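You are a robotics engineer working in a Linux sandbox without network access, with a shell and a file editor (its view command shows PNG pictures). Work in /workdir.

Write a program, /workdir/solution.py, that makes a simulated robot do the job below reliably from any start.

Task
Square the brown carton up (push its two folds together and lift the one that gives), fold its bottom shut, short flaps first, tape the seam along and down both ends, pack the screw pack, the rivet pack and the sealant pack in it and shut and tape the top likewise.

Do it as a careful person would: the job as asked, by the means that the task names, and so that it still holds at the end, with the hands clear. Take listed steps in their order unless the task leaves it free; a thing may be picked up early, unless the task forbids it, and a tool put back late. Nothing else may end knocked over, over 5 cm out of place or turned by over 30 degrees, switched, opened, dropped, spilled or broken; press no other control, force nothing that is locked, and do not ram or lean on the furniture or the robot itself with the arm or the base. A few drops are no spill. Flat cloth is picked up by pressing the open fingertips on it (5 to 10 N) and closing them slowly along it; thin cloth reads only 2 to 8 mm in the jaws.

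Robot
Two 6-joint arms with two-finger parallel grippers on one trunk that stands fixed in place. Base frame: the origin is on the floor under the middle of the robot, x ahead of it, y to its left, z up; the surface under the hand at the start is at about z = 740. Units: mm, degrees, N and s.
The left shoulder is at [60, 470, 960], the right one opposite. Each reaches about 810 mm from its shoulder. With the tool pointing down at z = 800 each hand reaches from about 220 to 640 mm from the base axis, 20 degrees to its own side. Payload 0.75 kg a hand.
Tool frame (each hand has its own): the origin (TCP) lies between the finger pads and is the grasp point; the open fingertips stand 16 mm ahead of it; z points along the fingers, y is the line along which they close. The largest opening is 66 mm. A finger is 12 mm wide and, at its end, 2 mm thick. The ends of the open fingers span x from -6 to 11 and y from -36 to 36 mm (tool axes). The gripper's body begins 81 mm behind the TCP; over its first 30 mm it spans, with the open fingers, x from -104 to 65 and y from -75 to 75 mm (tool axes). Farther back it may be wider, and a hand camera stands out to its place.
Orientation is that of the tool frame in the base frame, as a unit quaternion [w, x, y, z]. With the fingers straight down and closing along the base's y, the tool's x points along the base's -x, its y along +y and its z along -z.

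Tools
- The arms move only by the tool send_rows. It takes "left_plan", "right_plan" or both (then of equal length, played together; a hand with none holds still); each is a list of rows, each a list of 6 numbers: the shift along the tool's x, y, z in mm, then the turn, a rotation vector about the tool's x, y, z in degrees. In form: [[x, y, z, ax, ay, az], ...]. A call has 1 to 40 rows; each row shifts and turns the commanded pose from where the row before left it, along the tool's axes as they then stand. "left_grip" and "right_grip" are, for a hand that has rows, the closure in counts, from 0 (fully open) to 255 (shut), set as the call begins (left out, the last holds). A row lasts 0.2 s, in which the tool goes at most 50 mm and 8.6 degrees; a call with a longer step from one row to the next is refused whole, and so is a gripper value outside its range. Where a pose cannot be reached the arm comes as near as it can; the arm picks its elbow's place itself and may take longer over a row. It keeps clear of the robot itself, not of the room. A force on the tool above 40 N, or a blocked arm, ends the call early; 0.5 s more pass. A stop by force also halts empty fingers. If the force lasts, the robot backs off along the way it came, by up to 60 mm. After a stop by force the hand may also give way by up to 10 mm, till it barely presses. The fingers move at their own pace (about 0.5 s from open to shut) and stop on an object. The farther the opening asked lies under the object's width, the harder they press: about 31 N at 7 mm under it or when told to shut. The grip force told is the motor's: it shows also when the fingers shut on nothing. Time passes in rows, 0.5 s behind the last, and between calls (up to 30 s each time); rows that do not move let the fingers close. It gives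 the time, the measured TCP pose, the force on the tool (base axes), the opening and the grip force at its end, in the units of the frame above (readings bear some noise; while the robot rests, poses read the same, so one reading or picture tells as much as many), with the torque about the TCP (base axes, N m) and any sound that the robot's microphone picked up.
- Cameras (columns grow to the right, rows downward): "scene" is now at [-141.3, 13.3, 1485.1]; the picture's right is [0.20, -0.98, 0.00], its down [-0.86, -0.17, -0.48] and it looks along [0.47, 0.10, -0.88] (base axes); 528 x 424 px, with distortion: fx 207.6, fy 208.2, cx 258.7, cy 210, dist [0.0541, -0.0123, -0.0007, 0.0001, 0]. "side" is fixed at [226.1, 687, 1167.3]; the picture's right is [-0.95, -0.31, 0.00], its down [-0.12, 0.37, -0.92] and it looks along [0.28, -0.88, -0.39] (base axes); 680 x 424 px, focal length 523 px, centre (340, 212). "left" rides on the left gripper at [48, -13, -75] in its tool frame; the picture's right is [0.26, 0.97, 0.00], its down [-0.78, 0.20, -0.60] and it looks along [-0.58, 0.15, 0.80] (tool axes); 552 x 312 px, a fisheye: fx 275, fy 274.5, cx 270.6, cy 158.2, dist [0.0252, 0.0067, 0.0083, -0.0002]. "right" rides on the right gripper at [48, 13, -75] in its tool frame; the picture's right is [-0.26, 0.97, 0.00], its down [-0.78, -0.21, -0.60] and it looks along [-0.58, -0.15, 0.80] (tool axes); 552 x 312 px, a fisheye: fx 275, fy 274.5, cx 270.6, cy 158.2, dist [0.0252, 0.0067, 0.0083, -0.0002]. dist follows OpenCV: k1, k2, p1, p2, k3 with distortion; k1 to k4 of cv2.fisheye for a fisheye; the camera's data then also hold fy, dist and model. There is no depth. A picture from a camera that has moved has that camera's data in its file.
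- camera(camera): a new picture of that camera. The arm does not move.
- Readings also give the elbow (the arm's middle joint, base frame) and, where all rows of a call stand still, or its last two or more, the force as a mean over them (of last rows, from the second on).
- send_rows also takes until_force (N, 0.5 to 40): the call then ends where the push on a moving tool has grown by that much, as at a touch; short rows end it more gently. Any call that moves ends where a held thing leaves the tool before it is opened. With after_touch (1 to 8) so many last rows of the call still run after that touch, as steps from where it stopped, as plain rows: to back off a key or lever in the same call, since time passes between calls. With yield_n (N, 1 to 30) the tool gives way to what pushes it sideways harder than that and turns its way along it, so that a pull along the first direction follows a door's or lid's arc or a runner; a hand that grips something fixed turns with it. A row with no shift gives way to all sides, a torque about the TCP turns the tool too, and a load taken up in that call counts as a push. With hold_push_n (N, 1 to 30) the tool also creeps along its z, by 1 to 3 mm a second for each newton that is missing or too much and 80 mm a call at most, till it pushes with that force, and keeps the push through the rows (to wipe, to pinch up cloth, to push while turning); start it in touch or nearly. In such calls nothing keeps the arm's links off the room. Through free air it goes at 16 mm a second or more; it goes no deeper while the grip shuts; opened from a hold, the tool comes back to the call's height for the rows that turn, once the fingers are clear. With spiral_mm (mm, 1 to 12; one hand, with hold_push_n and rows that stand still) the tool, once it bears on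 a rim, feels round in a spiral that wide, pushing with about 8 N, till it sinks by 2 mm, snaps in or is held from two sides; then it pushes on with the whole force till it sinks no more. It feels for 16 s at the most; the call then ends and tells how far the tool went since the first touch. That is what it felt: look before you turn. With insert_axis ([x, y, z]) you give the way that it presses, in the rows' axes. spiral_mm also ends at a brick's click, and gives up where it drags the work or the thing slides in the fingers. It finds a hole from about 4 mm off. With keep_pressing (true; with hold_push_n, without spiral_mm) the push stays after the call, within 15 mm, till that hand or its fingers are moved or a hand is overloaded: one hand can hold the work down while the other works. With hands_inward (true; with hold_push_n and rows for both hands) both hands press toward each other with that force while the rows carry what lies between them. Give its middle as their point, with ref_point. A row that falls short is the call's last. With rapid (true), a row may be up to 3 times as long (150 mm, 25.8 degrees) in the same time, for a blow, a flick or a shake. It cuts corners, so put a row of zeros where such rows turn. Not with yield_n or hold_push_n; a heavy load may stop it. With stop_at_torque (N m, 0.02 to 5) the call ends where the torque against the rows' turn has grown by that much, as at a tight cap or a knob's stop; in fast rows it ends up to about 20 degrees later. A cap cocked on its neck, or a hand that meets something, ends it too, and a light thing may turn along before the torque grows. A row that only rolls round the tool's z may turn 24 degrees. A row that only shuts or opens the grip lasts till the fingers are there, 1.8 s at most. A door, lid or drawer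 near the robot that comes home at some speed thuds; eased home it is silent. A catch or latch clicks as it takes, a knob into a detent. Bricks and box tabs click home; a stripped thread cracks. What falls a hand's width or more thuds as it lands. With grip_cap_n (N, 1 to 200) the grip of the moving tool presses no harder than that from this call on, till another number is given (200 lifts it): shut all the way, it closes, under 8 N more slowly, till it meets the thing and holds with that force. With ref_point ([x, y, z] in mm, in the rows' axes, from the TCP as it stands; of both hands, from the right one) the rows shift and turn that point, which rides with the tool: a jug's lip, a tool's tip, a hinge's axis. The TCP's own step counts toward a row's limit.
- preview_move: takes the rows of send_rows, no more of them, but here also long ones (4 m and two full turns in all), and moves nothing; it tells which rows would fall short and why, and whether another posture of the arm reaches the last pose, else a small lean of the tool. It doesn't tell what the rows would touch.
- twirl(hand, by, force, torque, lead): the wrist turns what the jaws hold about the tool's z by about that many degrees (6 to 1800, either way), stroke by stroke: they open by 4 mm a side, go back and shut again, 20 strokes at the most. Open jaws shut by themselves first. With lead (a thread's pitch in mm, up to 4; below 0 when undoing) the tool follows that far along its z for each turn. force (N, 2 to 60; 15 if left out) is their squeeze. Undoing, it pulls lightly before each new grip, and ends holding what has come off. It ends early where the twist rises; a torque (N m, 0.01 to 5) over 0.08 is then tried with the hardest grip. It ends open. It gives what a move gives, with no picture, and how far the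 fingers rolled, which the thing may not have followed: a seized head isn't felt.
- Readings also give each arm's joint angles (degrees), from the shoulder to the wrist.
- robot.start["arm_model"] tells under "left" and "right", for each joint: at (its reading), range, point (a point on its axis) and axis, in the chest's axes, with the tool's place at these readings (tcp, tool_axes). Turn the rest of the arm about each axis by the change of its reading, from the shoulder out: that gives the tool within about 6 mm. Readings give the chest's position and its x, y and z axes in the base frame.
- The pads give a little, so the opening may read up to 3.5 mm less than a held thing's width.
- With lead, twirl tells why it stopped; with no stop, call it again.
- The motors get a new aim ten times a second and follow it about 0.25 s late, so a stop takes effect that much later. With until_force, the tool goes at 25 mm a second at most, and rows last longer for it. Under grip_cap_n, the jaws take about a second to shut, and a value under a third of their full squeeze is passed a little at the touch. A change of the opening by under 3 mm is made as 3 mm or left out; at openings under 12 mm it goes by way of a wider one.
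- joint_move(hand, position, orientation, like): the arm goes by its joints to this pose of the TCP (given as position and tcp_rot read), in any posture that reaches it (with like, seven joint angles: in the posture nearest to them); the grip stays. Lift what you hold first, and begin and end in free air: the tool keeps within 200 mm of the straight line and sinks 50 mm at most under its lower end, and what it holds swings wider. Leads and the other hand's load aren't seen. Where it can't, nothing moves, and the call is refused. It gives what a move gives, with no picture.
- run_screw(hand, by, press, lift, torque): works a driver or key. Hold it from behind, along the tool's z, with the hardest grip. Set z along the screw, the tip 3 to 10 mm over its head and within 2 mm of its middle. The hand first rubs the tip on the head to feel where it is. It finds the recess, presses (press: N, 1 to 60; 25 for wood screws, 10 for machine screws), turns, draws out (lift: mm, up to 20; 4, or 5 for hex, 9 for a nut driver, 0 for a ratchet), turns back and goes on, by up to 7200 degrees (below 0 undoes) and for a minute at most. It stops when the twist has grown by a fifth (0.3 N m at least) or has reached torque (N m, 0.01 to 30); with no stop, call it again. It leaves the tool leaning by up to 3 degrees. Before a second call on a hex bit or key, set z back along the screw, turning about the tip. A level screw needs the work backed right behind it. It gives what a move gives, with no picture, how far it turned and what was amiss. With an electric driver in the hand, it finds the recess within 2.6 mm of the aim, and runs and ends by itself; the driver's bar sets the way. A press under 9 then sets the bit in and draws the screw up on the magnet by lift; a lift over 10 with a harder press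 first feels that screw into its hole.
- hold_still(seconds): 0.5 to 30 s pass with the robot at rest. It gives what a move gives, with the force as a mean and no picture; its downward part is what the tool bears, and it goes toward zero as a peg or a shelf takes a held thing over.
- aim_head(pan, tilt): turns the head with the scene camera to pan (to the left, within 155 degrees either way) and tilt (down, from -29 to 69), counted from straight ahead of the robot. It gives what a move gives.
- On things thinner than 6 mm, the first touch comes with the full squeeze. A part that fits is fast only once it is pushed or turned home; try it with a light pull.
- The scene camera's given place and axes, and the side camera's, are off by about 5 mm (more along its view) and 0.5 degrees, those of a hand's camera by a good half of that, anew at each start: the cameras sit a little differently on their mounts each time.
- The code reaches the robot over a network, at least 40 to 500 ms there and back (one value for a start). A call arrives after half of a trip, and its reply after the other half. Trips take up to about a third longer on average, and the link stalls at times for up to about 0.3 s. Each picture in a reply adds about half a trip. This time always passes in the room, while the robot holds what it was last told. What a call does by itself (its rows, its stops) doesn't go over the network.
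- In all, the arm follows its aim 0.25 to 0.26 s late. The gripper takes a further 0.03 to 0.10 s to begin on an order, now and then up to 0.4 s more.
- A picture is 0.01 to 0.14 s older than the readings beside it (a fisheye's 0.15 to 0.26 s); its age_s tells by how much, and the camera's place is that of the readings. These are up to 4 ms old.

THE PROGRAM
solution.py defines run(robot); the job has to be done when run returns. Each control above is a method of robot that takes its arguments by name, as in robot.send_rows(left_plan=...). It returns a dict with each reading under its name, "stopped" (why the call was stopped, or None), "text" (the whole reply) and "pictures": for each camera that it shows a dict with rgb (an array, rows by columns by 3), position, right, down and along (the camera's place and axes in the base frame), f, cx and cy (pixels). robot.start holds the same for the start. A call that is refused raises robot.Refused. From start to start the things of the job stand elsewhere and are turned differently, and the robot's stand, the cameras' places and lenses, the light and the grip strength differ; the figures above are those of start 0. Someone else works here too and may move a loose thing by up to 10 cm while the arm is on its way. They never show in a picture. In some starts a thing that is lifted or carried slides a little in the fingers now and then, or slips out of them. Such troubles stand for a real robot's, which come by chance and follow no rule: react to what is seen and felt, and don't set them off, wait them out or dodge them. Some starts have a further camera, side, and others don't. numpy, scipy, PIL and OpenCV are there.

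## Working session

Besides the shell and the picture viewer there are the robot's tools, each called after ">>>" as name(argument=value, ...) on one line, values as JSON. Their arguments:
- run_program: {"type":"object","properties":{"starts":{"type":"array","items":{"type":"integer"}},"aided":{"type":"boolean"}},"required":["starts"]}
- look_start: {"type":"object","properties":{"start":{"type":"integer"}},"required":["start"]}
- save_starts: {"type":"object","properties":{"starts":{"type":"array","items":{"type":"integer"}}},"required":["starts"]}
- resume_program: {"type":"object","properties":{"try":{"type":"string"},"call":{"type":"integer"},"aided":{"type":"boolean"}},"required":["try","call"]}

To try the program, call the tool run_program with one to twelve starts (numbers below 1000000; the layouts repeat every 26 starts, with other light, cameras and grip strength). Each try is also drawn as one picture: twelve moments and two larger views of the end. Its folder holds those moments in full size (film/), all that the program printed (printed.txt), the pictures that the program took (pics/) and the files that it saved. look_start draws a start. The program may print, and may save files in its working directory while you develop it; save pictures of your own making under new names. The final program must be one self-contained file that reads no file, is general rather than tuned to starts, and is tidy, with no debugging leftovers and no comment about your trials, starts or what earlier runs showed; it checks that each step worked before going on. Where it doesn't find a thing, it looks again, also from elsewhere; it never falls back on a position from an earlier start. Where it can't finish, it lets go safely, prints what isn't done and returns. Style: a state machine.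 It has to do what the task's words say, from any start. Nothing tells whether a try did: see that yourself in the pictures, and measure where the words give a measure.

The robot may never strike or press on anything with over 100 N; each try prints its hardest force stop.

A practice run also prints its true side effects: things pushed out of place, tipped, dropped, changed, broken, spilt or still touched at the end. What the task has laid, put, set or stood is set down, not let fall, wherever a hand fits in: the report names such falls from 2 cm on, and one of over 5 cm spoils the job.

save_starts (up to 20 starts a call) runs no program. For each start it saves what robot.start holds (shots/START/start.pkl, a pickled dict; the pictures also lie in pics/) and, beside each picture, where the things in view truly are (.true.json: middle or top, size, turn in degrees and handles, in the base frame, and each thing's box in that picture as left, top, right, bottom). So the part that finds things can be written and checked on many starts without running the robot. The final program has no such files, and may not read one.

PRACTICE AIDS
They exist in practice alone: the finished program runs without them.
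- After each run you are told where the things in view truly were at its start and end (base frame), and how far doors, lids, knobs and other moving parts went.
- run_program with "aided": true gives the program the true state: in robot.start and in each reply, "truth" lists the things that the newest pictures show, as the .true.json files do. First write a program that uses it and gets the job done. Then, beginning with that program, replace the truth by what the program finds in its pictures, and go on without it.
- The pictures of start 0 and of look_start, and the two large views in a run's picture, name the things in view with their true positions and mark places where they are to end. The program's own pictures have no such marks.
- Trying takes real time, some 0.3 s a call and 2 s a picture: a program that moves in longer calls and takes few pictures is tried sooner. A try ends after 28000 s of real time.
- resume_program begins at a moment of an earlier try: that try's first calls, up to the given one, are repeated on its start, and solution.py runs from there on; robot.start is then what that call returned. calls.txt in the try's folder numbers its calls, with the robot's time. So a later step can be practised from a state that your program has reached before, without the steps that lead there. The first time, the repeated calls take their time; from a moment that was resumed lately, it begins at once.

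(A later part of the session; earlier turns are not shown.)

```bash
cd /workdir && cat src/job.py | sed -n 1,420p
```

```text
# ---------------------------------------------------------------- the job

FLAT_PLACE, WORK_PLACE = on_bench(432, -110, -80), on_bench(410, -145, -75)
RESTS = [vec(80, y, TABLE) for y in (-90, 0, 90)]
SLOTS = {"screw pack": (-48, 42), "rivet pack": (58, 40), "sealant pack": (0, -32)}
LEANS = (0, -8, 8, -16, 16, -25, 25, -35, 35)
LEVEL, WRIST_UP = vec(0, 0, 100, 0, 0, 0), vec(0, 0, 100, -90, -90, 0)


class Job(Senses):
    """The state machine: each state does one step, checks it and returns the next state."""

    def __init__(self, robot):
        super().__init__(robot)
        self.unpacked = list(PACKS)

    def easiest(self, options, others, rise):
        """Of (cost, hand, pose, ...) the cheapest that can be reached from above and keeps the hand clear of other things."""
        for _, hand, pose, *rest in sorted(options, key=lambda option: option[0]):
            body = pose @ hand_points(OPEN)
            postures = [self.arms.solve(hand, pose + up * Z, PARK, margin=5) for up in (0, rise)]
            if all(q is not None and q[2] > 28 and q[4] > 15 for q in postures) and body[:, 2].min() > pose.p[2] - 24 and clearance(body, others) > 6:
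                return hand, pose, *rest
        raise Trouble("no hand can get at it")

    def others(self, name):
        return [pack_block(other, self.things[other]) for other in self.unpacked if other != name]

    def take(self, name, hand, grasp, rise, opening=OPEN):
        """Picks a thing up, the tool posed as `grasp` in its frame. False if it was no longer there or did not come along."""
        arms, pose = self.arms, self.things[name] @ grasp
        arms.go(42, grip={hand: OPEN}, **{hand: arms.posture(hand, pose + rise * Z)})
        arms.settle(hand)
        arms.go(20, **{hand: pose + 70 * Z + 35 * unit(pose.R[:, 0] * (1, 1, 0))})
        if self.see_closely(name, hand):
            pose = self.things[name] @ grasp
            arms.go(15, grip={hand: opening}, **{hand: pose + 45 * Z})
            self.see_closely(name, hand)
            arms.steer(**{hand: [pose + 32 * Z, pose + 2 * Z]})
            if np.linalg.norm(arms.at(hand).p - pose.p) < 10:
                arms.go(grip={hand: SHUT}, wait=2)
                if arms.move(20, **{hand: pose + rise * Z}) and arms.width[hand] > 10:
                    return True
        arms.go(25, grip={hand: opening}, **{hand: [pose + rise * Z, PARK]})
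        return False

    def put(self, hand, pose, rise):
        arms = self.arms
        arms.go(30, **{hand: arms.posture(hand, pose + rise * Z)})
        arms.go(15, **{hand: pose + 15 * Z})
        arms.steer(**{hand: [pose]})
        arms.go(grip={hand: min(arms.width[hand] + 14, OPEN)}, wait=1)
        arms.go(20, **{hand: pose + rise * Z})
        arms.go(42, **{hand: PARK})

    def clear_bench(self):
        """Sets the packs aside on the robot's own table, one at a time."""
        self.see(*self.unpacked)
        waiting = [name for name in self.unpacked if self.things[name].p[2] < TABLE]
        if not waiting:
            return self.shift_flat
        name = min(waiting, key=lambda name: self.things[name].p[0])
        pack, others = self.things[name], self.others(name)
        hand, pose, pitch, roll = self.easiest([(abs(pitch) + 4 * abs(lean) + 5 * (pose := on_pack(pack, pitch, lean, roll)).R[0, 0], hand, pose, pitch, roll)
                                                for hand, pitch, lean, roll in itertools.product(HANDS, range(-54, 55, 9), LEANS, (0, 180))], others, 150)
        free = [Pose(p, turn(Z, yaw)) for p in RESTS for yaw in (0, 180, -25, 25, 155, 205) if clearance(p[None] + 20 * Z, others) > 45]
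        _, down = self.easiest([(np.linalg.norm(rotvec(pose.R.T @ (down := on_pack(rest, pitch, 0, roll)).R)) / 20 - 50 * abs(rest.R[0, 0]) + rest.p[1] / 10, hand, down)
                                for rest in free], others, 70)
        if self.take(name, hand, pack.inv() @ pose, 150):
            self.put(hand, down, 70)
        return self.clear_bench

    def shift_flat(self):
        """Slides the flat carton to where both hands reach its folds: pressed in the middle it shifts, near its end it turns."""
        arms, flat = self.arms, self.see_flat()
        shift, twist = FLAT_PLACE @ (100, 0, 0) - flat @ (100, 0, 0), wrap(yaw_of(FLAT_PLACE) - yaw_of(flat))
        log(shift, twist)
        if np.linalg.norm(shift) < 18 and abs(twist) < 5:
            return self.square
        if np.linalg.norm(shift) > (18 if abs(twist) < 5 else 50):
            way = [flat @ (75, 0, 15) + share * (shift + 10 * unit(shift)) for share in np.linspace(0, 1, 5)]
        else:
            way = [flat.about(flat @ (100, 0, 0), Z, share * (twist + 4 * np.sign(twist))) @ (240, 0, 15) for share in np.linspace(0, 1, 5)]
        arms.go(42, grip=dict(right=SHUT), right=arms.posture("right", on_flat(way[0] + 50 * Z)))
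        arms.go(10, right=[on_flat(way[0]), on_flat(way[0], -7 * Z), *[on_flat(b, 3 * unit(b - a) - 7 * Z) for a, b in zip(way, way[1:])],
                           on_flat(way[-1], -7 * Z), on_flat(way[-1] + 10 * Z)])
        arms.go(42, right=[on_flat(way[-1] + 80 * Z), PARK])
        return self.shift_flat

    def square(self):
        """Pushes the flat carton's folds together and lifts the right one, past the right angle so that it stays open."""
        arms, flat = self.arms, self.flat
        beside = lambda gap, height: dict(left=on_left_fold(flat, gap, height), right=on_right_fold(flat, 3, 11, gap=gap) + height * Z)
        arms.go(grip=dict(left=45, right=45), **{h: arms.posture(h, pose) for h, pose in beside(16, 70).items()})
        arms.settle(*HANDS)
        arms.go(15, **beside(12, 8))
        arms.go(4, left=[on_left_fold(flat, 12, force=-3 * Z), on_left_fold(flat, force=3 * X - 3 * Z)], right=[beside(g, 0)["right"] for g in (12, 0)])

        def lift(step, *stages):
            arms.go(step, left=[on_left_fold(flat, tilt=13 + 37 * ramp(c, 20, 85), force=f * X - 3 * Z) for c, _, f in stages],
                    right=[on_right_fold(flat, *stage) for stage in stages])
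            peek(self, 'side')
            return np.linalg.norm(arms.at("left") @ FINGERTIP - arms.at("right") @ vec(-5, 0, 7))

        span = lift(4, (3, 11, 10), (3, 11, 18))
        shrunk = span - lift(5, (7, 12, 18), (12, 18, 17), (22, 25, 12), (36, 28, 7))
        log(span, shrunk)
        arc = ((36, 28), (48, 25), (60, 10), (72, -3), (85, -10), (97, -15))
        lift(8, *[(c, tilt, 3) for c, tilt in arc[1:]], *[(c, tilt, 1) for c, tilt in arc[-2::-1]], (30, 25, 0))
        arms.go(25, left=[on_left_fold(flat, 10, 30), on_left_fold(flat, 20, 120)], right=[on_right_fold(flat, 30, 25, gap=15) + up * Z for up in (10, 120)])
        arms.go(42, left=PARK, right=PARK)
        self.carton = Carton(flat @ Pose((85 * cosd(34), 0, 0)), lying=1, corner=34)
        self.see_carton((-12, -6, 0, 6))
        return self.stand

    def stand(self):
        """Takes the lying carton by the upper one of its bottom flaps and stands it up, bottom uppermost."""
        arms, lying = self.arms, self.carton
        pinch = pinching(lying, -10, 0)
        scoop = [pinch.about(pinch.p, lying.place.R[:, 0], -pitch) + lying.place.R @ (0, depth, up) for pitch, depth, up in
                 ((45, -62, 110), (45, -62, 8), (32, -25, -2), (16, 0, -2))]
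        arms.go(42, grip=dict(right=50), right=arms.posture("right", scoop[0], vec(70, 0, 140, -100, 60, 50)))
        arms.go(12, right=scoop[1]); peek(self, 'side')
        arms.go(12, right=scoop[2:]); peek(self, 'side')
        arms.go(grip=dict(right=SHUT), wait=3)
        peek(self, 'side')
        corner = lying.corner + 10
        self.carton = Carton(WORK_PLACE @ Pose(20 * X), corner=corner)
        end = pinching(self.carton, -10, 0)
        way = {r: scoop[-1].toward(end, (r - 16) / 74) for r in (18, 30, 45, 68, 90)}
        arms.go(15, 5, right=[pose + (BENCH + 221 * sind(r) + 170 * sind(corner + 10) * cosd(r) + 15 - pose.p[2]) * Z for r, pose in way.items()])
        arms.go(5, right=end)
        arms.go(grip=dict(right=40), wait=2)
        arms.go(30, right=[end.back(95), PARK])
        self.see_carton((-8, 0, 8))
        return self.overfold

    def overfold(self):
        """Shifts the far wall past the right angle while the left hand stops the rest, so that the carton stays square."""
        arms, carton = self.arms, self.carton
        pinch = pinching(carton)
        arms.go(42, grip=dict(left=SHUT, right=40), left=arms.posture("left", on_left_wall(carton, 70) + 60 * Z, WRIST_UP), right=arms.posture("right", pinch.back(110)))
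        arms.settle(*HANDS)
        arms.go(15, left=on_left_wall(carton, 15), right=pinch)
        arms.go(grip=dict(right=SHUT), wait=3)
        shapes = [Carton(WORK_PLACE + 2 * Z, corner=corner) for corner in (*np.linspace(carton.corner, 136, 6), 120, 100, 80)]
        for part in (shapes[:6], shapes[6:]):
          arms.go(8, left=[on_left_wall(shape) for shape in part], right=[pinching(shape) for shape in part]); peek(self, 'side')
        arms.go(20, left=on_left_wall(shapes[-1], 90) + 60 * Z, right=(pinching(shapes[-1]) + -2 * Z).pushing(-5 * Z))
        self.see_carton((-8, 0, 8), place=WORK_PLACE, corner=80)
        return self.fold_left

    def crease(self, *hands):
        """Bends short flaps all the way in, so that they no longer stand up.

        One hand alone pushes close to the wall that the other holds, so as not to push the walls askew."""
        arms, angles = self.arms, (0, 15, 30, 45, 60, 80, 104)
        holder, = set(HANDS) - set(hands) or [None]
        top = self.carton.top() @ Pose(OWN_SIDE.get(holder, 0) * 85 * (self.carton.across() - Y))
        aside = lambda angle: np.interp(angle, (25, 70), dict(left=(-20, -8), right=(39, 12)).get(holder, (0, 0)))
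        hold = {holder: [arms.aim(holder).pushing(top.R @ (-4 * OWN_SIDE[holder] * cosd(a) * (a > 0), 0, -5)) for a in angles]} if holder else {}
        arms.go(grip={h: 56 for h in hands}, **{h: arms.posture(h, on_short_flap(top, h, 0, aside(0), gap=60) + 50 * Z) for h in hands})
        arms.settle(*hands)
        arms.go(12, **{h: [on_short_flap(top, h, 0, aside(0), gap=gap) for gap in (50, 4)] for h in hands})
        arms.go(7, **{h: [on_short_flap(top, h, a, aside(a), force=4.5 * (a > 0)) for a in angles] for h in hands}, **hold); peek(self, 'side')
        arms.go(15, **{h: [on_short_flap(top, h, a, aside(90), gap=gap) for a, gap in ((75, 4), (50, 4), (0, 30))] for h in hands})
        self.see_carton(place=on_bench(*top.p[:2], yaw_of(top)), corner=90, upper=(50, 50 * ("right" in hands), 0, 0))

    def fold_left(self):
        self.crease("left")
        return self.fold_right

    def fold_right(self):
        arms, pinch, hold = self.arms, self.arms.aim("right"), on_near_flap(self.carton.top())
        arms.go(15, grip=dict(left=30), left=[hold.back(70), hold])
        arms.go(grip=dict(left=SHUT), wait=2)
        arms.go(grip=dict(right=30), wait=2, right=pinch)
        arms.go(20, right=pinch.back(95))
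        self.crease("right")
        arms.go(grip=dict(left=30), wait=2, left=hold)
        arms.go(20, left=hold.back(70))
        return self.fold_long

    def fold_top(self):
        self.see_carton()
        self.crease(*HANDS)
        return self.fold_long

    def fold_long(self):
        """Bends the long flaps in over the short ones; then one hand after the other lets go and pushes its flap down."""
        arms, top = self.arms, self.see_carton().top()
        arms.go(20, grip={h: 40 for h in HANDS}, **{h: [forking(top, h, -10).back(40), forking(top, h, -10)] for h in HANDS})
        arms.go(8, **{h: [forking(top, h, 50), forking(top, h, 75, 3), forking(top, h, 98, 5)] for h in HANDS}); peek(self, 'side')
        arms.go(swing=3, grip={h: 16 for h in HANDS}, **{h: [bending(top, h, a, 1, 5) for a in (12, 25, 45)] for h in HANDS}); peek(self, 'side')
        arms.go(swing=3, grip={h: SHUT for h in HANDS}, wait=2, **{h: [bending(top, h, a, force=4) for a in (45, 52)] for h in HANDS}); peek(self, 'side')
        for hand, spread in (("right", SHUT), ("left", OPEN)):
            loose, before = bending(top, hand, 35) + 6 * Z, on_long_flap(top, hand, 0, spread)
            arms.go(swing=4, **{hand: loose})
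            arms.go(grip={hand: 16}, wait=1)
            arms.go(15, **{hand: [loose.back(45), loose.back(85)]})
            peek(self, 'side')
            arms.go(20, grip={hand: spread}, **{hand: [before + OWN_SIDE[hand] * 60 * top.R[:, 0], before]})
            make_way = dict(left=[bending(top, "left", a, force=8).pushing(f * top.R[:, 1]) for a, f in ((48, 1), (40, 3), (25, 3), (20, 1), (20, 0))]) if hand == "right" else {}
            arms.go(7, **{hand: [on_long_flap(top, hand, a, spread, force=f) for a, f in ((25, 0), (45, 3), (65, 6), (80, 9), (90, 15))]}, **make_way)
            peek(self, 'side')
        arms.go(right=[on_long_flap(top, "right", 90), on_long_flap(top, "right", 90) + 100 * Z, PARK])
        self.see_carton(upper=[90] * 4)
        return self.fetch_gun

    def fetch_gun(self):
        """Picks the tape gun up by its handle. As it may droop, its nose is propped on the bench while the hand turns square to it."""
        arms = self.arms
        self.see(GUN)
        if not self.take(GUN, "right", holding_gun(Pose()), 250, 44):
            return self.fetch_gun
        prop = lambda *stages: [arms.posture("right", propping_gun(*stage), LEVEL) for stage in stages]
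        self.see_seat()
        arms.go(25, 6, right=prop((45, 40, 70)))
        arms.go(10, 4, right=prop((45, 40), (45, 25), (45, 10), (48, 0), (60, 0)))
        self.see_seat(); peek(self, 'side')
        arms.go(25, 6, right=prop((75, 0, 30), (90, 0, 140)))
        self.see_seat(); peek(self, 'side')
        return self.tape

    def tape(self):
        """Rolls the tape up the right end, along the seam and down the left end; the left hand holds the carton all the while."""
        arms, top, wall, r = self.arms, self.carton.top(), END + BOARD / 2 + ROLLER_RADIUS, ROLLER_RADIUS
        handle = arms.width["right"]

        def roll(step, *stages):
            arms.go(step, 4, right=[rolling(top, self.seat, 0, *stage) for stage in stages])

        def rub(*stages):
            """On a wall the push twists the gun between the fingers; their opening tells by how much."""
            for stage in stages:
                arms.go(6, 4, right=rolling(top, self.seat, PAD_TWIST * np.clip(arms.width["right"] - handle, 0, 7), *stage)); peek(self, 'side')

        roll(25, (wall + 60, 20, -30), (wall + 30, -50, -45))
        rub(*[(wall, z, -45, (-force, 0)) for z, force in ((-50, 3), (-50, 6.5), (-38, 6.5), (-24, 6.5), (-11, 6.5))])
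        roll(6, (wall + 2, -10, -42), (wall + 4, 10, -32), (wall - 8, r + 14, -15), (105, r + 10, -5), (105, r, 0), (105, r, 0, (0, -6)))
        roll(6, (20, r, 5, (-2, -6)), (20, r, 5, (0, -9)))
        straddle = arms.aim("left"); peek(self, 'side')
        arms.go(grip=dict(left=30), left=[straddle, straddle + 40 * Z, arms.posture("left", on_far_corner(top, 28))])
        arms.go(6, left=[on_far_corner(top), on_far_corner(top, force=27)])
        roll(12, (-112, r, 20, (0, -6))); peek(self, 'side')
        roll(6, (-116, r, 25), (-wall, r + 3, 45), (-wall - 8, 0, 62), (-wall - 4, -12, 70)); peek(self, 'side')
        rub(*[(-wall, z, 70, (force, 0)) for z, force in ((-12, 2.5), (-12, 4.5), (-14, 6), (-28, 6), (-42, 6), (-54, 6))])
        rub((-wall, -52, 70), (-wall - 14, -52, 60))
        arms.go(left=[on_far_corner(top), *[on_far_corner(top, up) + top.R @ (x, y, 0) for x, y, up in ((0, 0, 18), (-105, 52, 18), (-305, 52, 53))], PARK])
        roll(15, (-200, -35, 30), (-215, -35, 25))
        roll(25, (-200, 60, 20), (120, 80, 0))
        return self.return_gun

    def return_gun(self):
        arms, pose = self.arms, holding_gun(self.things[GUN])
        arms.go(25, 6, right=[propping_gun(90, 0, 200), arms.posture("right", pose + 240 * Z)])
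        arms.go(10, right=pose + 2 * Z)
        arms.go(grip=dict(right=44), wait=2)
        arms.go(right=[pose + 120 * Z, PARK])
        self.see_carton()
        return self.tip_over if self.unpacked else None

    def roll_over(self, y, z, roll, then):
        """Takes the carton by its end walls at y, z and gives it a quarter turn toward the robot, after which it is as `then`."""
        arms, carton = self.arms, self.carton
        corners = carton.place.inv() @ np.concatenate([panel.corners() for panel in carton.panels()]) - (0, y, z)
        height = lambda angle: -(corners @ turn(X, angle)[2]).min()
        begin, end = carton.place @ Pose((0, y, 0)), WORK_PLACE @ Pose((0, -40, 0))

        def hold(step, *stages):
            arms.go(step, 4, **{h: [on_end_wall(begin.toward(end, angle / 90), h, 0, height(angle) + up, roll + angle, gap, force)
                                    for angle, up, gap, force in stages] for h in HANDS})

        arms.go(grip={h: OPEN for h in HANDS}, **{h: arms.posture(h, on_end_wall(begin, h, 0, z + 40, roll, 70), WRIST_UP) for h in HANDS})
        arms.settle(*HANDS)
        hold(20, (0, 0, 40, 0), (0, 0, 10, 0))
        hold(3, (0, 0, 0, 0), (0, 0, 0, 14))
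        hold(10, *[(angle, 14, 0, 14) for angle in range(0, 91, 15)], (90, 0, 0, 14))
        hold(12, (90, 0, 0, 0), (90, 5, 35, 0), (90, 40, 70, 0))
        self.carton = then
        self.see_carton(place=end @ Pose((0, z + BENCH - carton.pose().p[2], 0)))

    def tip_over(self):
        self.roll_over(45, 146, -45, self.carton.but(lying=1))
        return self.set_upright

    def set_upright(self):
        self.roll_over(22, 129, -90, self.carton.but(lying=0, upper=[0] * 4, lower=90))
        self.park(*HANDS)
        return self.pack

    def pack(self):
        """Puts the next pack in. The hand nearly fills the carton, so it leans, and sets the pack down on one edge."""
        name = self.unpacked[0]
        self.see(*self.unpacked)
        pack, place = self.things[name], self.see_carton().place
        body, slot = hand_points(2 * PACKS[name][1] + 12), Pose((*SLOTS[name], 2 * BOARD))

        def inside(pitch, lean, roll):
            return on_pack(slot, pitch, 0, roll).about(slot @ (0, -np.sign(lean) * PACKS[name][1], 0), X, lean)

        def room(way):
            points = inside(*way) @ body
            gaps = (END - 12, SIDE) - np.abs(points[points[:, 2] < 2 * RIM + FLAP + 25, :2]).max(0)
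            return gaps.min() + gaps.sum() / 10

        ways = [way for way in itertools.product(range(-36, 37, 4), range(-20, 21, 4), (0, 180))
                if all(self.arms.solve("right", place @ inside(*way) + up * Z, PARK, margin=12) is not None for up in (0, 215))]
        pitch, lean, roll = way = max(ways, key=room)
        log(name, way, room(way))
        _, pose = self.easiest([(abs(lean) + (pose := on_pack(pack @ Pose(R=turn(Z, end)), pitch, lean, roll)).R[1, 0], "right", pose)
                                for lean in LEANS for end in (0, 180)], self.others(name), 70)
        if self.take(name, "right", pack.inv() @ pose, 70):
            self.arms.go(30, right=Pose((150, -200, TABLE + 200), pose.R))
            self.put("right", place @ inside(*way), 215)
            self.unpacked.remove(name)
        return self.pack if self.unpacked else self.fold_top
```

```bash
cd /workdir && cat src/base.py src/arms.py
```

```text
import functools
import itertools

import numpy as np
import cv2
from scipy.optimize import least_squares, minimize
from scipy.spatial.transform import Rotation

X, Y, Z = np.eye(3)
HANDS = ("left", "right")


def vec(*a):
    return np.array(a, float)


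def unit(v):
    v = np.asarray(v, float)
    return v / np.linalg.norm(v)


def turn(axis, degrees):
    x, y, z = unit(axis)
    K = np.array([[0, -z, y], [z, 0, -x], [-y, x, 0]])
    return np.eye(3) + sind(degrees) * K + (1 - cosd(degrees)) * (K @ K)


def rotvec(R):
    return np.degrees(Rotation.from_matrix(R).as_rotvec())


def from_rotvec(w):
    return Rotation.from_rotvec(np.radians(w)).as_matrix()


def wrap(a, period=360.0):
    return (a + period / 2) % period - period / 2


def sind(a):
    return np.sin(np.radians(a))


def cosd(a):
    return np.cos(np.radians(a))


def heading(v):
    return np.degrees(np.arctan2(v[1], v[0]))


def axes(z, x=None, y=None):
    """Orientation with the given z axis and its x (or y) axis as near as can be to the one given."""
    z = unit(z)
    y = unit(np.cross(z, x)) if y is None else unit(np.asarray(y) - z * (z @ np.asarray(y)))
    return np.column_stack([np.cross(y, z), y, z])


class Pose:
    wrench = np.zeros(6)

    def __init__(self, p=(0, 0, 0), R=None):
        self.p = np.array(p, float)
        self.R = np.eye(3) if R is None else np.array(R, float)

    def __matmul__(self, other):
        if isinstance(other, Pose):
            return Pose(self.p + self.R @ other.p, self.R @ other.R)
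        return np.asarray(other, float) @ self.R.T + self.p

    def __add__(self, shift):
        return Pose(self.p + shift, self.R)

    def inv(self):
        return Pose(-self.R.T @ self.p, self.R.T)

    def toward(self, other, share):
        return Pose(self.p + share * (other.p - self.p), self.R @ from_rotvec(share * rotvec(self.R.T @ other.R)))

    def about(self, point, axis, degrees):
        T = turn(axis, degrees)
        return Pose(point + T @ (self.p - point), T @ self.R)

    def back(self, mm):
        return Pose(self.p - mm * self.R[:, 2], self.R)

    def pushing(self, force, point=None):
        """The same pose, with the tool exerting a further force there (at a point; by default at the TCP)."""
        pose, lever = Pose(self.p, self.R), (np.zeros(3) if point is None else point - self.p) / 1000
        pose.wrench = self.wrench + np.r_[force, np.cross(lever, force)]
        return pose


# ---------------------------------------------------------------- arm geometry

UPPER_ARM, UPPER_BEND, FOREARM, WRIST_TO_TCP = 305.9, 11.31, 300.0, 199.8
JOINT_LOW = vec(-175, -104, 2, -175, -105, -175)
JOINT_HIGH = vec(175, 70, 178, 175, 126, 175)
SHOULDER = {"left": vec(60, 470, 960), "right": vec(60, -470, 960)}
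MIRROR = {"left": vec(-1, 1, 1, -1, 1, -1), "right": np.ones(6)}


def arm_points(hand, q):
    """Elbow, wrist and tool pose for six joint angles."""
    q = q * MIRROR[hand]
    R = turn(Z, q[0]) @ turn(Y, q[1])
    elbow = SHOULDER[hand] + R @ turn(Y, UPPER_BEND) @ Z * UPPER_ARM
    R = R @ turn(Y, q[2])
    wrist = elbow + R[:, 2] * FOREARM
    R = R @ turn(Z, q[3]) @ turn(Y, q[4]) @ turn(Z, q[5])
    return elbow, wrist, Pose(wrist + R[:, 2] * WRIST_TO_TCP, R)


def joint_torques(hand, q, wrench):
    """Joint torques (N m) with which the tool exerts a force and a moment about its TCP."""
    elbow, wrist, tool = arm_points(hand, q)
    side, forearm = turn(Z, q[0] * MIRROR[hand][0]) @ Y, unit(wrist - elbow)
    lines = np.array([Z, side, side, forearm, turn(forearm, q[3] * MIRROR[hand][3]) @ side, tool.R[:, 2]])
    levers = (tool.p - np.array([SHOULDER[hand], SHOULDER[hand], elbow, wrist, wrist, wrist])) / 1000
    return MIRROR[hand] * (lines * (np.cross(levers, wrench[:3]) + wrench[3:])).sum(1)


def postures(hand, pose):
    """Both wrist postures that put the tool at a pose; none if it is out of reach."""
    w = pose.p - pose.R[:, 2] * WRIST_TO_TCP - SHOULDER[hand]
    d = np.linalg.norm(w)
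    if not 40 < d < UPPER_ARM + FOREARM:
        return []
    q1 = heading(w)
    at_shoulder = np.degrees(np.arccos((UPPER_ARM ** 2 + d * d - FOREARM ** 2) / (2 * UPPER_ARM * d)))
    at_elbow = np.degrees(np.arccos((d * d - UPPER_ARM ** 2 - FOREARM ** 2) / (2 * UPPER_ARM * FOREARM)))
    q2 = np.degrees(np.arctan2(np.hypot(w[0], w[1]), w[2])) - at_shoulder - UPPER_BEND
    q3 = at_elbow + UPPER_BEND
    M = (turn(Z, q1) @ turn(Y, q2 + q3)).T @ pose.R
    q5 = np.degrees(np.arccos(np.clip(M[2, 2], -1, 1)))
    q4, q6 = heading(M[:, 2]), heading((-M[2, 0], M[2, 1]))
    return [vec(q1, q2, q3, q4, q5, q6) * MIRROR[hand],
            vec(q1, q2, q3, wrap(q4 + 180), -q5, wrap(q6 + 180)) * MIRROR[hand]]
# ---------------------------------------------------------------- moving the arms

OPEN, SHUT = 66.0, 0.0
PARK = vec(0, -15, 85, 0, 95, 0)
FINGERTIP = vec(3, 0, 16)
STIFFNESS = vec(1.4, 4.2, 3.5, 1.15, 2.6, 0.5)      # N m for each degree that a joint gives way
FRICTION = vec(0.25, 0.7, 0.55, 0.25, 0.3, 0.4)     # degrees by which a joint trails its command
MOST_TRIM = vec(4, 2, 2, 3, 2, 3)


class Trouble(Exception):
    """A step cannot be done as planned."""


def tip_at(point, R):
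    """Tool pose that puts the middle between the fingertips at a point."""
    return Pose(np.asarray(point, float) - R @ FINGERTIP, R)


def sag(hand, q):
    """Degrees by which the joints give way under the part of the arm's weight that the motors do not make up for."""
    elbow, wrist, tool = arm_points(hand, q)
    return (joint_torques(hand, q, tool.pushing(3 * Z).pushing(4 * Z, wrist).wrench)
            + joint_torques(hand, q, tool.pushing(5 * Z, elbow).wrench) * (0, 1, 0, 0, 0, 0)) / STIFFNESS


class Arms:
    """Moves the tools to true poses: the joints' zero errors, friction and give are made up for in the commands."""

    def __init__(self, robot):
        self.robot = robot
        self.zero, self.give, self.drift = ({h: np.zeros(6) for h in HANDS} for _ in range(3))
        self.friction = {h: FRICTION for h in HANDS}
        self.read(robot.start)
        self.command, self.goal, self.unsettled = dict(self.reading), {h: self.joints(h) for h in HANDS}, set(HANDS)

    def read(self, reply):
        self.reading = {h: Pose(reply[h + "_position"], Rotation.from_quat(np.roll(reply[h + "_tcp_rot"], -1)).as_matrix())
                        for h in HANDS}
        self.angles = {h: np.delete(np.array(reply[h + "_joint angles"], float), 2) for h in HANDS}
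        self.force = {h: np.array(reply[h + "_contact_force"], float) for h in HANDS}
        self.width = {h: reply[h + "_gripper_width"] for h in HANDS}
        self.stopped = reply.get("stopped")
        self.heard = " ".join(line for line in reply.get("text", "").splitlines() if "heard" in line)

    def joints(self, hand):
        """The true joint angles."""
        q = self.angles[hand]
        options = postures(hand, self.reading[hand]) or [q]
        return min((q + wrap(o - q) for o in options), key=lambda o: np.abs(o - q).sum()) + self.zero[hand]

    def at(self, hand):
        return arm_points(hand, self.joints(hand))[2]

    def aim(self, hand):
        return arm_points(hand, self.goal[hand])[2]

    def solve(self, hand, pose, near, margin=2.0):
        """The joint angles within their ranges that reach a pose and are nearest to `near`; None if there are none."""
        options = [wrap(q - self.zero[hand]) for q in postures(hand, pose)]
        options = [q + self.zero[hand] for q in options if (q > JOINT_LOW + margin).all() and (q < JOINT_HIGH - margin).all()]
        return min(options, key=lambda q: np.abs(q - near).sum(), default=None)

    def posture(self, hand, pose, near=PARK):
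        q = self.solve(hand, pose, near)
        if q is None:
            raise Trouble(f"the {hand} hand cannot get to {pose.p.round()}")
        return q

    def leg(self, now, goals, step, swing):
        """Joint angles, row by row, that take the hands to their next waypoints together.

        A pose is approached along a straight line, a set of joint angles by turning the joints evenly."""
        count = 1
        while True:
            rows, worst = {}, 0.0
            for h, goal in goals.items():
                rows[h], q = [], now[h]
                begin = before = arm_points(h, q)[2]
                for share in np.arange(1, count + 1) / count:
                    if isinstance(goal, Pose):
                        pose = begin.toward(goal, share)
                        after = self.solve(h, pose, q)
                        if after is None or count > 60 and np.abs(after - q).max() > 60:
                            raise Trouble(f"the {h} hand cannot get to {goal.p.round()}")
                    else:
                        after = now[h] + share * (goal - now[h])
                        pose = arm_points(h, after)[2]
                    worst = max(worst, np.linalg.norm(pose.p - before.p) / step, np.abs(after - q).max() / 15,
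                                np.linalg.norm(rotvec(before.R.T @ pose.R)) / swing)
                    rows[h].append(after)
                    q, before = after, pose
            if worst <= 1.02:
                return rows
            count = int(np.ceil(count * worst))

    def plan(self, paths, step, swing, trim):
        """The poses to command, row by row, for the hands' waypoints; and the goal, give and drift at their end."""
        now, give, drift = ({h: state[h] for h in paths} for state in (self.goal, self.give, self.drift))
        lines = {h: [self.command[h]] for h in paths}
        for k in range(max(map(len, paths.values()), default=0)):
            goals = {h: path[min(k, len(path) - 1)] for h, path in paths.items()}
            for h, rows in self.leg(now, goals, step, swing).items():
                wanted = joint_torques(h, rows[-1], getattr(goals[h], "wrench", Pose.wrench)) / STIFFNESS + trim.get(h, 0)
                for share, q in zip(np.arange(1, len(rows) + 1) / len(rows), rows):
                    now[h], drift[h] = q, np.clip(drift[h] + (q - now[h]), -1, 1)
                    q = q + give[h] + share * (wanted - give[h]) + drift[h] * self.friction[h] + sag(h, q) - self.zero[h]
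                    q[2] = max(q[2], UPPER_BEND + 6)
                    lines[h].append(arm_points(h, np.clip(q, JOINT_LOW + 0.5, JOINT_HIGH - 0.5))[2])
                give[h] = wanted
        return lines, (now, give, drift)

    def move(self, step=35.0, swing=7.0, grip=None, wait=0, options=None, trim=None, **paths):
        """Sends the hands along their waypoints; `grip` gives openings in mm. False if the move was cut short."""
        lines, ends = self.plan({h: p if isinstance(p, list) else [p] for h, p in paths.items()}, step, swing, trim or {})
        rows = {h: [] for h in {*paths, *(grip or {})}}
        for k in range(max(map(len, lines.values()), default=1) - 1):
            steps = {h: lines[h][k].inv() @ lines[h][k + 1] if h in lines else Pose() for h in rows}
            count = 1 + int(max(max(np.linalg.norm(s.p) / min(2 * step + 5, 49), np.linalg.norm(rotvec(s.R)) / 8.5) for s in steps.values()))
            for h, whole in steps.items():
                parts = [Pose().toward(whole, i / count).inv() @ Pose().toward(whole, (i + 1) / count) for i in range(count)]
                rows[h] += [[*part.p.tolist(), *rotvec(part.R).tolist()] for part in parts]
        rows = {h: r + [[0.0] * 6] * max(wait, not r) for h, r in rows.items()}
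        arguments = {**(options or {}), **{h + "_grip": int(round(255 * (1 - w / OPEN))) for h, w in (grip or {}).items()}}
        heard = ""
        for first in range(0, max(map(len, rows.values())), 40):
            reply = self.robot.send_rows(**arguments, **{h + "_plan": r[first:first + 40] for h, r in rows.items()})
            self.read(reply)
            self.heard = heard = heard + self.heard
            if self.stopped or "out of reach" in reply["text"]:
                for h in HANDS:
                    if h in rows or h in str(self.stopped):
                        self.resume(h)
                self.unsettled = set(HANDS)
                return False
        for state, end in zip((self.goal, self.give, self.drift, self.command), (*ends, {h: line[-1] for h, line in lines.items()})):
            state.update(end)
        return True

    def go(self, *limits, **more):
        """A move that has to get to its end. A wrist that has caught at its straight pose is brought round by its joints."""
        done = self.move(*limits, **more)
        ends = {h: more[h][-1] if isinstance(more[h], list) else more[h] for h in HANDS if h in more}
        astray = {h: q for h, q in ends.items() if not isinstance(q, Pose) and np.abs(self.joints(h) - q).max() > (25 if done else 0)}
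        if self.stopped or not (done or astray):
            raise Trouble("an arm was stopped on its way")
        for h, q in astray.items():
            pose = arm_points(h, q - self.zero[h])[2]
            self.read(self.robot.joint_move(hand=h, position=pose.p.tolist(), like=np.insert(q - self.zero[h], 2, 0).tolist(),
                                            orientation=np.roll(Rotation.from_matrix(pose.R).as_quat(), 1).tolist()))
            self.resume(h)
            self.settle(h)

    def resume(self, hand):
        """Takes up from where the hand has been left."""
        self.command[hand], self.goal[hand], self.give[hand] = self.reading[hand], self.joints(hand), np.zeros(6)
        self.unsettled.add(hand)

    def steer(self, **paths):
        """Takes the hands through close waypoints, one call each: by what they have fallen short is added to the next command."""
        trim = {h: np.zeros(6) for h in paths}
        for k in range(max(map(len, paths.values()))):
            trim = {h: np.clip(t + self.goal[h] - self.joints(h), -MOST_TRIM, MOST_TRIM) for h, t in trim.items()}
            if not self.move(step=12, swing=5, trim=trim, **{h: path[min(k, len(path) - 1)] for h, path in paths.items()}):
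                return False
        return True

    def settle(self, *hands):
        """In free air: comes up to the present aim from both sides, to learn the friction and what a stop has left in the command."""
        aims, errors = {h: self.goal[h] for h in hands if h in self.unsettled}, []
        for side in (1, -1) if aims else ():
            self.move(step=20, swing=4, **{h: [q + side * vec(2, -3, 3, 3, 3, 3), q] for h, q in aims.items()})
            errors.append({h: self.joints(h) - q for h, q in aims.items()})
        for h, q in aims.items():
            commanded = q + self.drift[h] * self.friction[h] + sag(h, q) - self.zero[h]
            self.command[h] = arm_points(h, commanded + (errors[0][h] + errors[1][h]) / 2)[2]
            self.friction[h] = np.clip(self.friction[h] + 0.35 * self.drift[h] * (errors[0][h] - errors[1][h]), 0, 2 * FRICTION)
            self.unsettled.discard(h)
```

```bash
cd /workdir && cat src/flaps.py src/senses.py src/shapes.py
```

```text
# ---------------------------------------------------------------- tool poses
# Frames of the carton have x along the seam to the right, y away from the robot and z up; `top` lies amid its upper opening.
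# The left hand works the left short flap and the near long one, the right hand the other two.

OWN_SIDE = {"left": -1, "right": 1}
ROLLER, ROLLER_RADIUS = vec(141.5, -51, 0), 12.5      # these points are in the tape gun's frame
GUN_HANDLE, GUN_BALANCE, GUN_WEIGHT = vec(-43, -17.9, -2), vec(20, 0, 0), 4.5
PAD_TWIST = 3.5                                       # degrees of the gun's twist that prise the fingers apart by 1 mm


def slanted(hand, tilt, camera_side=-X):
    """A tool that points down and leans out over its own end of the carton."""
    return axes((-OWN_SIDE[hand] * sind(tilt), 0, -cosd(tilt)), x=camera_side)


def touching(frame, point, R, force=(0, 0, 0)):
    """Tool pose with the fingertips exerting a force at a point, all given in a frame."""
    return (frame @ tip_at(point, R)).pushing(frame.R @ force, frame @ point)


def on_pack(pack, pitch=0, lean=0, roll=0):
    """The jaws close across a pack; the tool is pitched along it, and leans across it where that is the only way to reach."""
    R = turn(X, lean) @ turn(Y, pitch) @ turn(Z, roll) @ axes(-Z, x=X)
    return pack @ Pose(22 * Z - R @ (3, 0, 9), R)


def on_flat(point, force=(0, 0, 0)):
    """The right hand's fingertips on a point of the flat carton, the tool leaning toward its shoulder."""
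    out = (point - SHOULDER["right"]) * (1, 1, 0)
    tilt = np.interp(np.linalg.norm(out), (480, 720), (5, 45))
    return touching(Pose(), point, axes(sind(tilt) * unit(out) - cosd(tilt) * Z, x=-out), force)


def on_left_fold(flat, gap=0.0, height=0.0, tilt=13, force=(0, 0, 0)):
    return touching(flat, vec(-END - 3 - gap, 0, 7 * sind(tilt) + height), slanted("left", tilt), force)


def on_right_fold(flat, corner, tilt, force=0.0, gap=0.0):
    """The sides of the right hand's fingers bear on the fold that rises, pushing along the carton's diagonal."""
    fold, R = vec(END, 0, 4) + (np.interp(corner, (20, 80), (168, 175)) + gap) * vec(cosd(corner), 0, sind(corner)), slanted("right", tilt, X)
    contact = vec(np.interp(corner, (20, 60), (-5, -7)), 0, np.interp(corner, (20, 60), (9, 0)))
    return (flat @ Pose(fold - R @ contact, R)).pushing(-force * flat.R @ vec(cosd(corner / 2), 0, sind(corner / 2)))


def pinching(carton, x=25, tilt=20):
    """The right hand holds the far flap from above."""
    return carton.pose() @ Pose(85 * carton.across() + (x, BOARD / 2, RIM + 36), slanted("right", tilt, X))


def on_left_wall(carton, gap=0.0):
    wall = carton.top() @ Pose(-120 * X, turn(Z, carton.corner - 90))
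    return touching(wall, vec(-BOARD - 2 - gap, -40, -20), turn(Z, 45 - carton.corner / 2) @ slanted("left", 80))


def on_short_flap(top, hand, angle, y=0.0, tilt=None, gap=4.0, force=0.0):
    s = OWN_SIDE[hand]
    along, inward = vec(-s * sind(angle), 0, cosd(angle)), vec(-s * cosd(angle), 0, -sind(angle))
    point = vec(s * END, y, 0) + np.interp(angle, (30, 80), (70, 55)) * along - gap * inward
    return touching(top, point, slanted(hand, tilt or 48 - angle / 6), force * inward)


def on_long_flap(top, hand, angle, spread=0.0, gap=6.0, force=0.0):
    """With the fingers spread, only the outer one bears on the flap."""
    s = OWN_SIDE[hand]
    along, inward = vec(0, -s * sind(angle), cosd(angle)), vec(0, -s * cosd(angle), -sind(angle))
    point = vec(s * 80, s * (SIDE - spread / 2), BOARD) + np.interp(angle, (20, 80), (66, 54)) * along - gap * inward
    return touching(top, point, slanted(hand, 35), force * inward)


def forking(top, hand, angle, force=0.0):
    """The jaws lie on both faces of the long flap, and the inner finger bears on the short flap."""
    s = OWN_SIDE[hand]
    point = vec(s * (END - 45 * sind(angle)), s * SIDE, 7 + 45 * cosd(angle) - 10 * (angle < 0))
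    return touching(top, point, slanted(hand, 50), -force * Z)


def bending(top, hand, angle, loose=0.0, force=0.0):
    """The fork turned in about the long flap's crease; a loose one reaches deeper and keeps its inner finger at the wall."""
    s = OWN_SIDE[hand]
    fork = forking(top, hand, 90 + 8 * loose * ramp(angle, 45, 25)) + s * 4 * loose * top.R[:, 1]
    return fork.about(top @ (0, s * SIDE, BOARD), top.R[:, 0], s * angle).pushing(-force * Z)


def on_near_flap(top):
    return touching(top, vec(-85, -SIDE, 52), slanted("left", 50))


def on_far_corner(top, height=0.0, force=0.0):
    """The left hand lies low behind the seam and holds the shut carton down."""
    return touching(top, vec(-95, 58, 12.4 + height), turn(Z, -34) @ slanted("left", 70), -force * Z)


def on_end_wall(place, hand, y, z, roll, gap=0.0, force=0.0):
    s = OWN_SIDE[hand]
    R = turn(Z, -max(s, 0) * (2 + gap / 4)) @ turn(Y, -5 * s) @ turn(X, roll) @ axes(-s * X, x=-Z)
    return touching(place, vec(s * (END + 3 + gap), y, z), R, -s * force * X)


def holding_gun(gun, droop=0.0, along=0.0, across=0.0):
    return gun @ Pose(GUN_HANDLE - (along, 0, across), axes((sind(droop), 0, -cosd(droop)), x=X)).back(9)


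def propping_gun(angle, droop=0.0, height=0.0):
    """The gun points down toward the right shoulder at an angle, with its nose at a height over the bench."""
    handle = SHOULDER["right"] * (1, 1, 0) + turn(Z, -5) @ (440, 0, BENCH + 197 * sind(angle) + 25 * cosd(angle) + height)
    gun = Pose(handle, turn(Z, 175) @ turn(Y, angle)) @ Pose(-GUN_HANDLE)
    return holding_gun(gun, droop)


def rolling(top, seat, twist, x, z, lean, push=(0, 0)):
    """The gun's roller lies across the seam at x, z over the shut flaps and pushes along x and z; its handle leans to the left."""
    R, roller = top.R @ axes(-Y, x=(sind(lean), 0, -cosd(lean))), top @ (x, 0, z + 1.5 * BOARD)
    gun = Pose(roller - R @ ROLLER, R)
    tool = holding_gun(gun, *seat).about(gun @ GUN_HANDLE, R[:, 2], twist * np.sign(lean))
    return tool.pushing(GUN_WEIGHT * Z, gun @ GUN_BALANCE).pushing(top.R @ (push[0], 0, push[1]), roller)
# ---------------------------------------------------------------- knowing where things are

def in_clear_view(pixels):
    """Which pixels of a hand camera's picture lie beside the fingers."""
    u, v = pixels[..., 0], pixels[..., 1]
    return (np.abs(u - 275) < 265) & (v > 8) & (v < 304) & ((v < 80) | (np.abs(u - 272) < 60 + 0.2 * v))


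class Senses:
    def __init__(self, robot):
        self.robot = robot
        self.arms = Arms(robot)
        self.mount, self.scene_error = dict(MOUNT), np.zeros(6)
        self.flat, self.carton, self.seat, self.things = None, None, None, {}

    def look(self, camera):
        if camera != "scene":
            self.arms.read(self.robot.hold_still(seconds=0.5))
        arms, view = self.arms, View(self.robot.camera(camera=camera)["pictures"][camera])
        if camera == "scene":
            view.pose = nudge(view.pose, self.scene_error)
            view.hide(ball for h in HANDS for ball in arm_balls(h, arms.joints(h), arms.width[h]))
        else:
            view.pose = arms.at(camera) @ self.mount[camera]
            view.hidden[:] = ~in_clear_view(np.dstack(np.indices(view.hidden.shape)[::-1]))
        return view

    def park(self, *hands):
        self.arms.move(step=42, **{h: PARK for h in hands})
        self.arms.settle(*hands)

    def survey(self):
        self.robot.aim_head(pan=-20, tilt=50)
        self.park(*HANDS)
        self.flat = search_flat(self.look("scene"))
        return self.calibrate

    def see_flat(self):
        self.flat = search_flat(self.look("scene"))
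        return self.flat

    def see(self, *names):
        """Finds packs or the gun, wherever they lie."""
        view = self.look("scene")
        for name in names:
            places = [on_bench(440, -580, 0) + 29 * Z] if name == GUN else [on_bench(420, 100, 0), Pose((60, 0, TABLE))]
            pose, share = max((find_thing(view, name, place, 200 if place.p[0] > 200 else 130, range(-90, 90, 12)) for place in places), key=lambda found: found[1])
            if share < 0.6:
                raise Trouble(f"the {name} is not to be seen")
            self.things[name] = pose

    def see_closely(self, name, hand):
        """Whether a thing still lies under the hand that is about to take it."""
        pose, share = find_thing(self.look(hand), name, self.things[name], 40, range(-12, 13, 6))
        if share > 0.5:
            self.things[name] = pose
        return share > 0.5

    def see_seat(self):
        """How the gun sits in the right hand: its droop, and how far it has slid along and across its handle."""
        view, tool = self.look("right"), self.arms.at("right")
        red = ramp(view.red - view.yellow, 0.08, 0.25) * ramp(view.light, 0.15, 0.25)

        def covered(seat):
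            gun = tool @ Pose(seat[3] * Y, turn(Z, seat[4])) @ holding_gun(Pose(), *seat[:3]).inv()
            return red[silhouette(view, coloured_parts(GUN, gun)) > 0]

        def misfit(seat):
            return (0.45 - covered(seat)).sum() + 60 * ((seat[1:] / (8, 5, 3, 3)) ** 2).sum()

        seat = min((vec(droop, along, 0, 0, 0) for droop in range(-40, 66, 4) for along in range(0, 41, 8)), key=misfit)
        seat = minimize(misfit, seat, method="Nelder-Mead", options=dict(initial_simplex=seat + 4 * np.eye(6, 5), xatol=0.1, fatol=3)).x
        log("      seat", seat, covered(seat).mean())
        if covered(seat).mean() < 0.6:
            raise Trouble("the tape gun is not in the hand")
        self.seat = seat[:3]
        return self.seat

    def see_carton(self, corners=(0,), **expected):
        view, guess = self.look("scene"), self.carton.but(**expected)
        for reach, yaws in ((40, (-4, 0, 4)), (130, range(-24, 25, 6))):
            carton, share = find_carton(view, guess, reach, yaws, corners)
            if share > 0.65:
                self.carton = carton
                return carton
        raise Trouble("the carton is not as it should be")

    def viewpoints(self, hand):
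        """Joint angles from which a hand's camera sees the flat carton, each as unlike the ones before as can be."""
        view, middle = View(self.robot.start["pictures"][hand]), self.flat @ FLAT_MIDDLE
        found, random = [], np.random.default_rng(0)
        for *eye, roll, nod in random.uniform((220, -560, 1020, 0, 4), (520, 160, 1180, 360, 18), (1500, 5)):
            tool = Pose(eye, axes(middle - eye, x=turn(Z, roll) @ X)) @ MOUNT[hand].inv()
            tool = tool.about(vec(*eye), tool.R[:, 1], -nod)
            q = self.arms.solve(hand, tool, PARK, margin=12)
            if q is None or q[4] < 25 or abs(q[3]) > 70 or abs(q[5]) > 120 or tool.p[0] > 520:
                continue
            view.pose = tool @ MOUNT[hand]
            seen = in_clear_view(view.project(self.flat @ FLAT_TOP.points)).mean()
            found.append((np.linalg.norm(middle - eye) / 600 - seen, q))
        found, chosen = [q for _, q in sorted(found, key=lambda f: f[0])[:60]], []
        while found and len(chosen) < 9:
            chosen.append(max(found, key=lambda q: min((np.abs((q - c) * (2, 1, 1, 1, 1, 0.5)).sum() for c in chosen), default=0)))
        return sorted(chosen[:6], key=lambda q: q[5]) + chosen[6:]

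    def calibrate(self):
        fit = Calibration(self.look("scene"), self.flat)
        for hand in HANDS:
            for q in self.viewpoints(hand):
                self.arms.move(step=45, **{hand: q})
                fit.add(hand, self.arms.joints(hand), self.look(hand))
                if sum(shot[0] == hand for shot in fit.shots) == 6:
                    break
            self.park(hand)
        log(np.array(fit.solve()), fit.zero, fit.flat.p)
        self.arms.zero, self.mount, self.scene_error, self.flat = fit.zero, fit.mount, fit.scene_error, fit.flat
        return self.clear_bench
# ---------------------------------------------------------------- shapes of things

BENCH, TABLE = 740.0, 833.0             # heights of the work bench and of the robot's own table
BOARD, FLAP = 3.6, 86.0
END, SIDE, RIM = 121.8, 86.8, 46.8      # from the carton's middle to its end walls, long walls and short flaps' creases
LEFT, RIGHT, NEAR, FAR = range(4)
PACKS = {"screw pack": vec(50, 26, 20), "rivet pack": vec(35, 24, 18), "sealant pack": vec(67.5, 20, 17)}
GUN = "tape gun"
CORNERS = np.array(list(itertools.product((-1, 1), repeat=3)), float)


def on_bench(x, y, yaw):
    return Pose((x, y, BENCH), turn(Z, yaw))


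def yaw_of(pose):
    return heading(pose.R[:, 0])


class Block:
    """A box, given by the pose of its middle and its half sizes."""

    def __init__(self, pose, half):
        self.pose, self.half = pose, np.asarray(half, float)

    def corners(self):
        return self.pose @ (CORNERS * self.half)

    def footprint(self):
        """Points all over its middle plane."""
        x, y = np.meshgrid(*(np.linspace(-h, h, 2 + int(h / 10)) for h in self.half[:2]))
        return self.pose @ np.stack([x.ravel(), y.ravel(), 0 * x.ravel()], 1)

    def distance(self, points):
        d = np.abs((points - self.pose.p) @ self.pose.R) - self.half
        return (np.linalg.norm(np.maximum(d, 0), axis=-1) + np.minimum(d.max(-1), 0)).min()


ROBOT_TABLE = Block(Pose((-300, 0, TABLE - 100)), (500, 900, 100))


def clearance(points, blocks):
    return min((block.distance(points) for block in blocks), default=np.inf)


def pack_block(name, pose):
    return Block(pose + PACKS[name][2] * Z, PACKS[name])


def flat_block(pose):
    return Block(pose @ Pose((86, 0, 10)), (208, 137, 10))


def gun_blocks(pose):
    return [Block(pose @ Pose(middle), half) for middle, half in
            (((37, 9, 0), (50, 52, 29)), ((-85, -18, 0), (70, 12, 29)), ((115, -35, 0), (40, 30, 29)))]


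@functools.cache
def hand_points(opening):
    """Points on the surface of a gripper, in its tool frame."""
    g = opening / 2
    parts = [[(16, -2, 10, s * g, s * (g + 2)), (-21, -14, 17, s * (g + 4), s * (g + 16)), (-72, -24, 26, s * (g + 8), s * (g + 36))]
             for s in (-1, 1)]
    parts += [[(-77, -30, 30, -62, 62), (-98, -32, 32, -62, 62)], [(-70, 36, 62, -24, 24), (-95, 36, 65, -24, 24)],
              [(-96, -104, -65, -21, 21), (-136, -110, -36, -21, 21)], [(-98, -36, 22, -25, 25), (-160, -28, 28, -28, 28), (-220, -28, 28, -28, 28)]]
    slices = [np.add(a, f * np.subtract(b, a)) for part in parts for a, b in zip(part, part[1:]) for f in np.linspace(0, 1, 4)]
    return np.array([(x, y, z) for z, x0, x1, y0, y1 in slices for x in np.linspace(x0, x1, 3) for y in np.linspace(y0, y1, 2 + int(abs(y1 - y0) / 40))])


def arm_balls(hand, q, opening):
    """Centres and radii of balls that cover an arm."""
    elbow, wrist, tool = arm_points(hand, q)
    links = [*np.linspace(SHOULDER[hand] - 110 * Z, SHOULDER[hand], 4), *np.linspace(SHOULDER[hand], elbow, 10), *np.linspace(elbow, wrist, 10), tool.back(150).p]
    return [(p, 50) for p in links] + [(p, 14) for p in tool @ hand_points(round(opening))]


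class Carton:
    """The opened carton. Its frame lies amid the walls: x along the long ones, y across them, z toward the `upper` flaps.

    `corner` is the angle between the near and the left wall. Flaps are listed left, right, near, far; 90 is shut."""

    def __init__(self, place, lying=0, corner=90.0, upper=(0, 0, 0, 0), lower=0.0):
        self.place, self.lying, self.corner, self.upper, self.lower = place, lying, corner, np.array(upper, float), lower

    def but(self, **changes):
        return Carton(**{**vars(self), **changes})

    def pose(self):
        if self.lying:
            return self.place @ Pose((0, 0, BOARD + (SIDE - BOARD / 2) * sind(self.corner)), turn(X, 90))
        return self.place + (RIM + BOARD + max(FLAP * cosd(self.lower), BOARD / 2)) * Z

    def top(self):
        return self.pose() + RIM * Z

    def across(self):
        return vec(cosd(self.corner), sind(self.corner), 0)

    def panels(self):
        """The four walls, each followed by its upper and its lower flap."""
        pose, across, panels = self.pose(), self.across(), []
        for k, (middle, along) in enumerate(((-120 * X, across), (120 * X, -across), (-85 * across, -X), (85 * across, X))):
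            out, length, crease = np.cross(Z, along), (85, 120)[k // 2], RIM + BOARD * (k // 2)
            wall = pose @ Pose(middle + out * BOARD / 2, np.column_stack([along, out, Z]))
            panels.append(Block(wall, (length + BOARD / 2, BOARD / 2, crease)))
            for s, angle in ((1, self.upper[k]), (-1, self.lower)):
                flap = wall @ Pose((0, 0, s * crease), turn(X, s * angle)) @ Pose((0, 0, s * FLAP / 2))
                panels.append(Block(flap, (length - 3, BOARD / 2, FLAP / 2)))
        return panels
```

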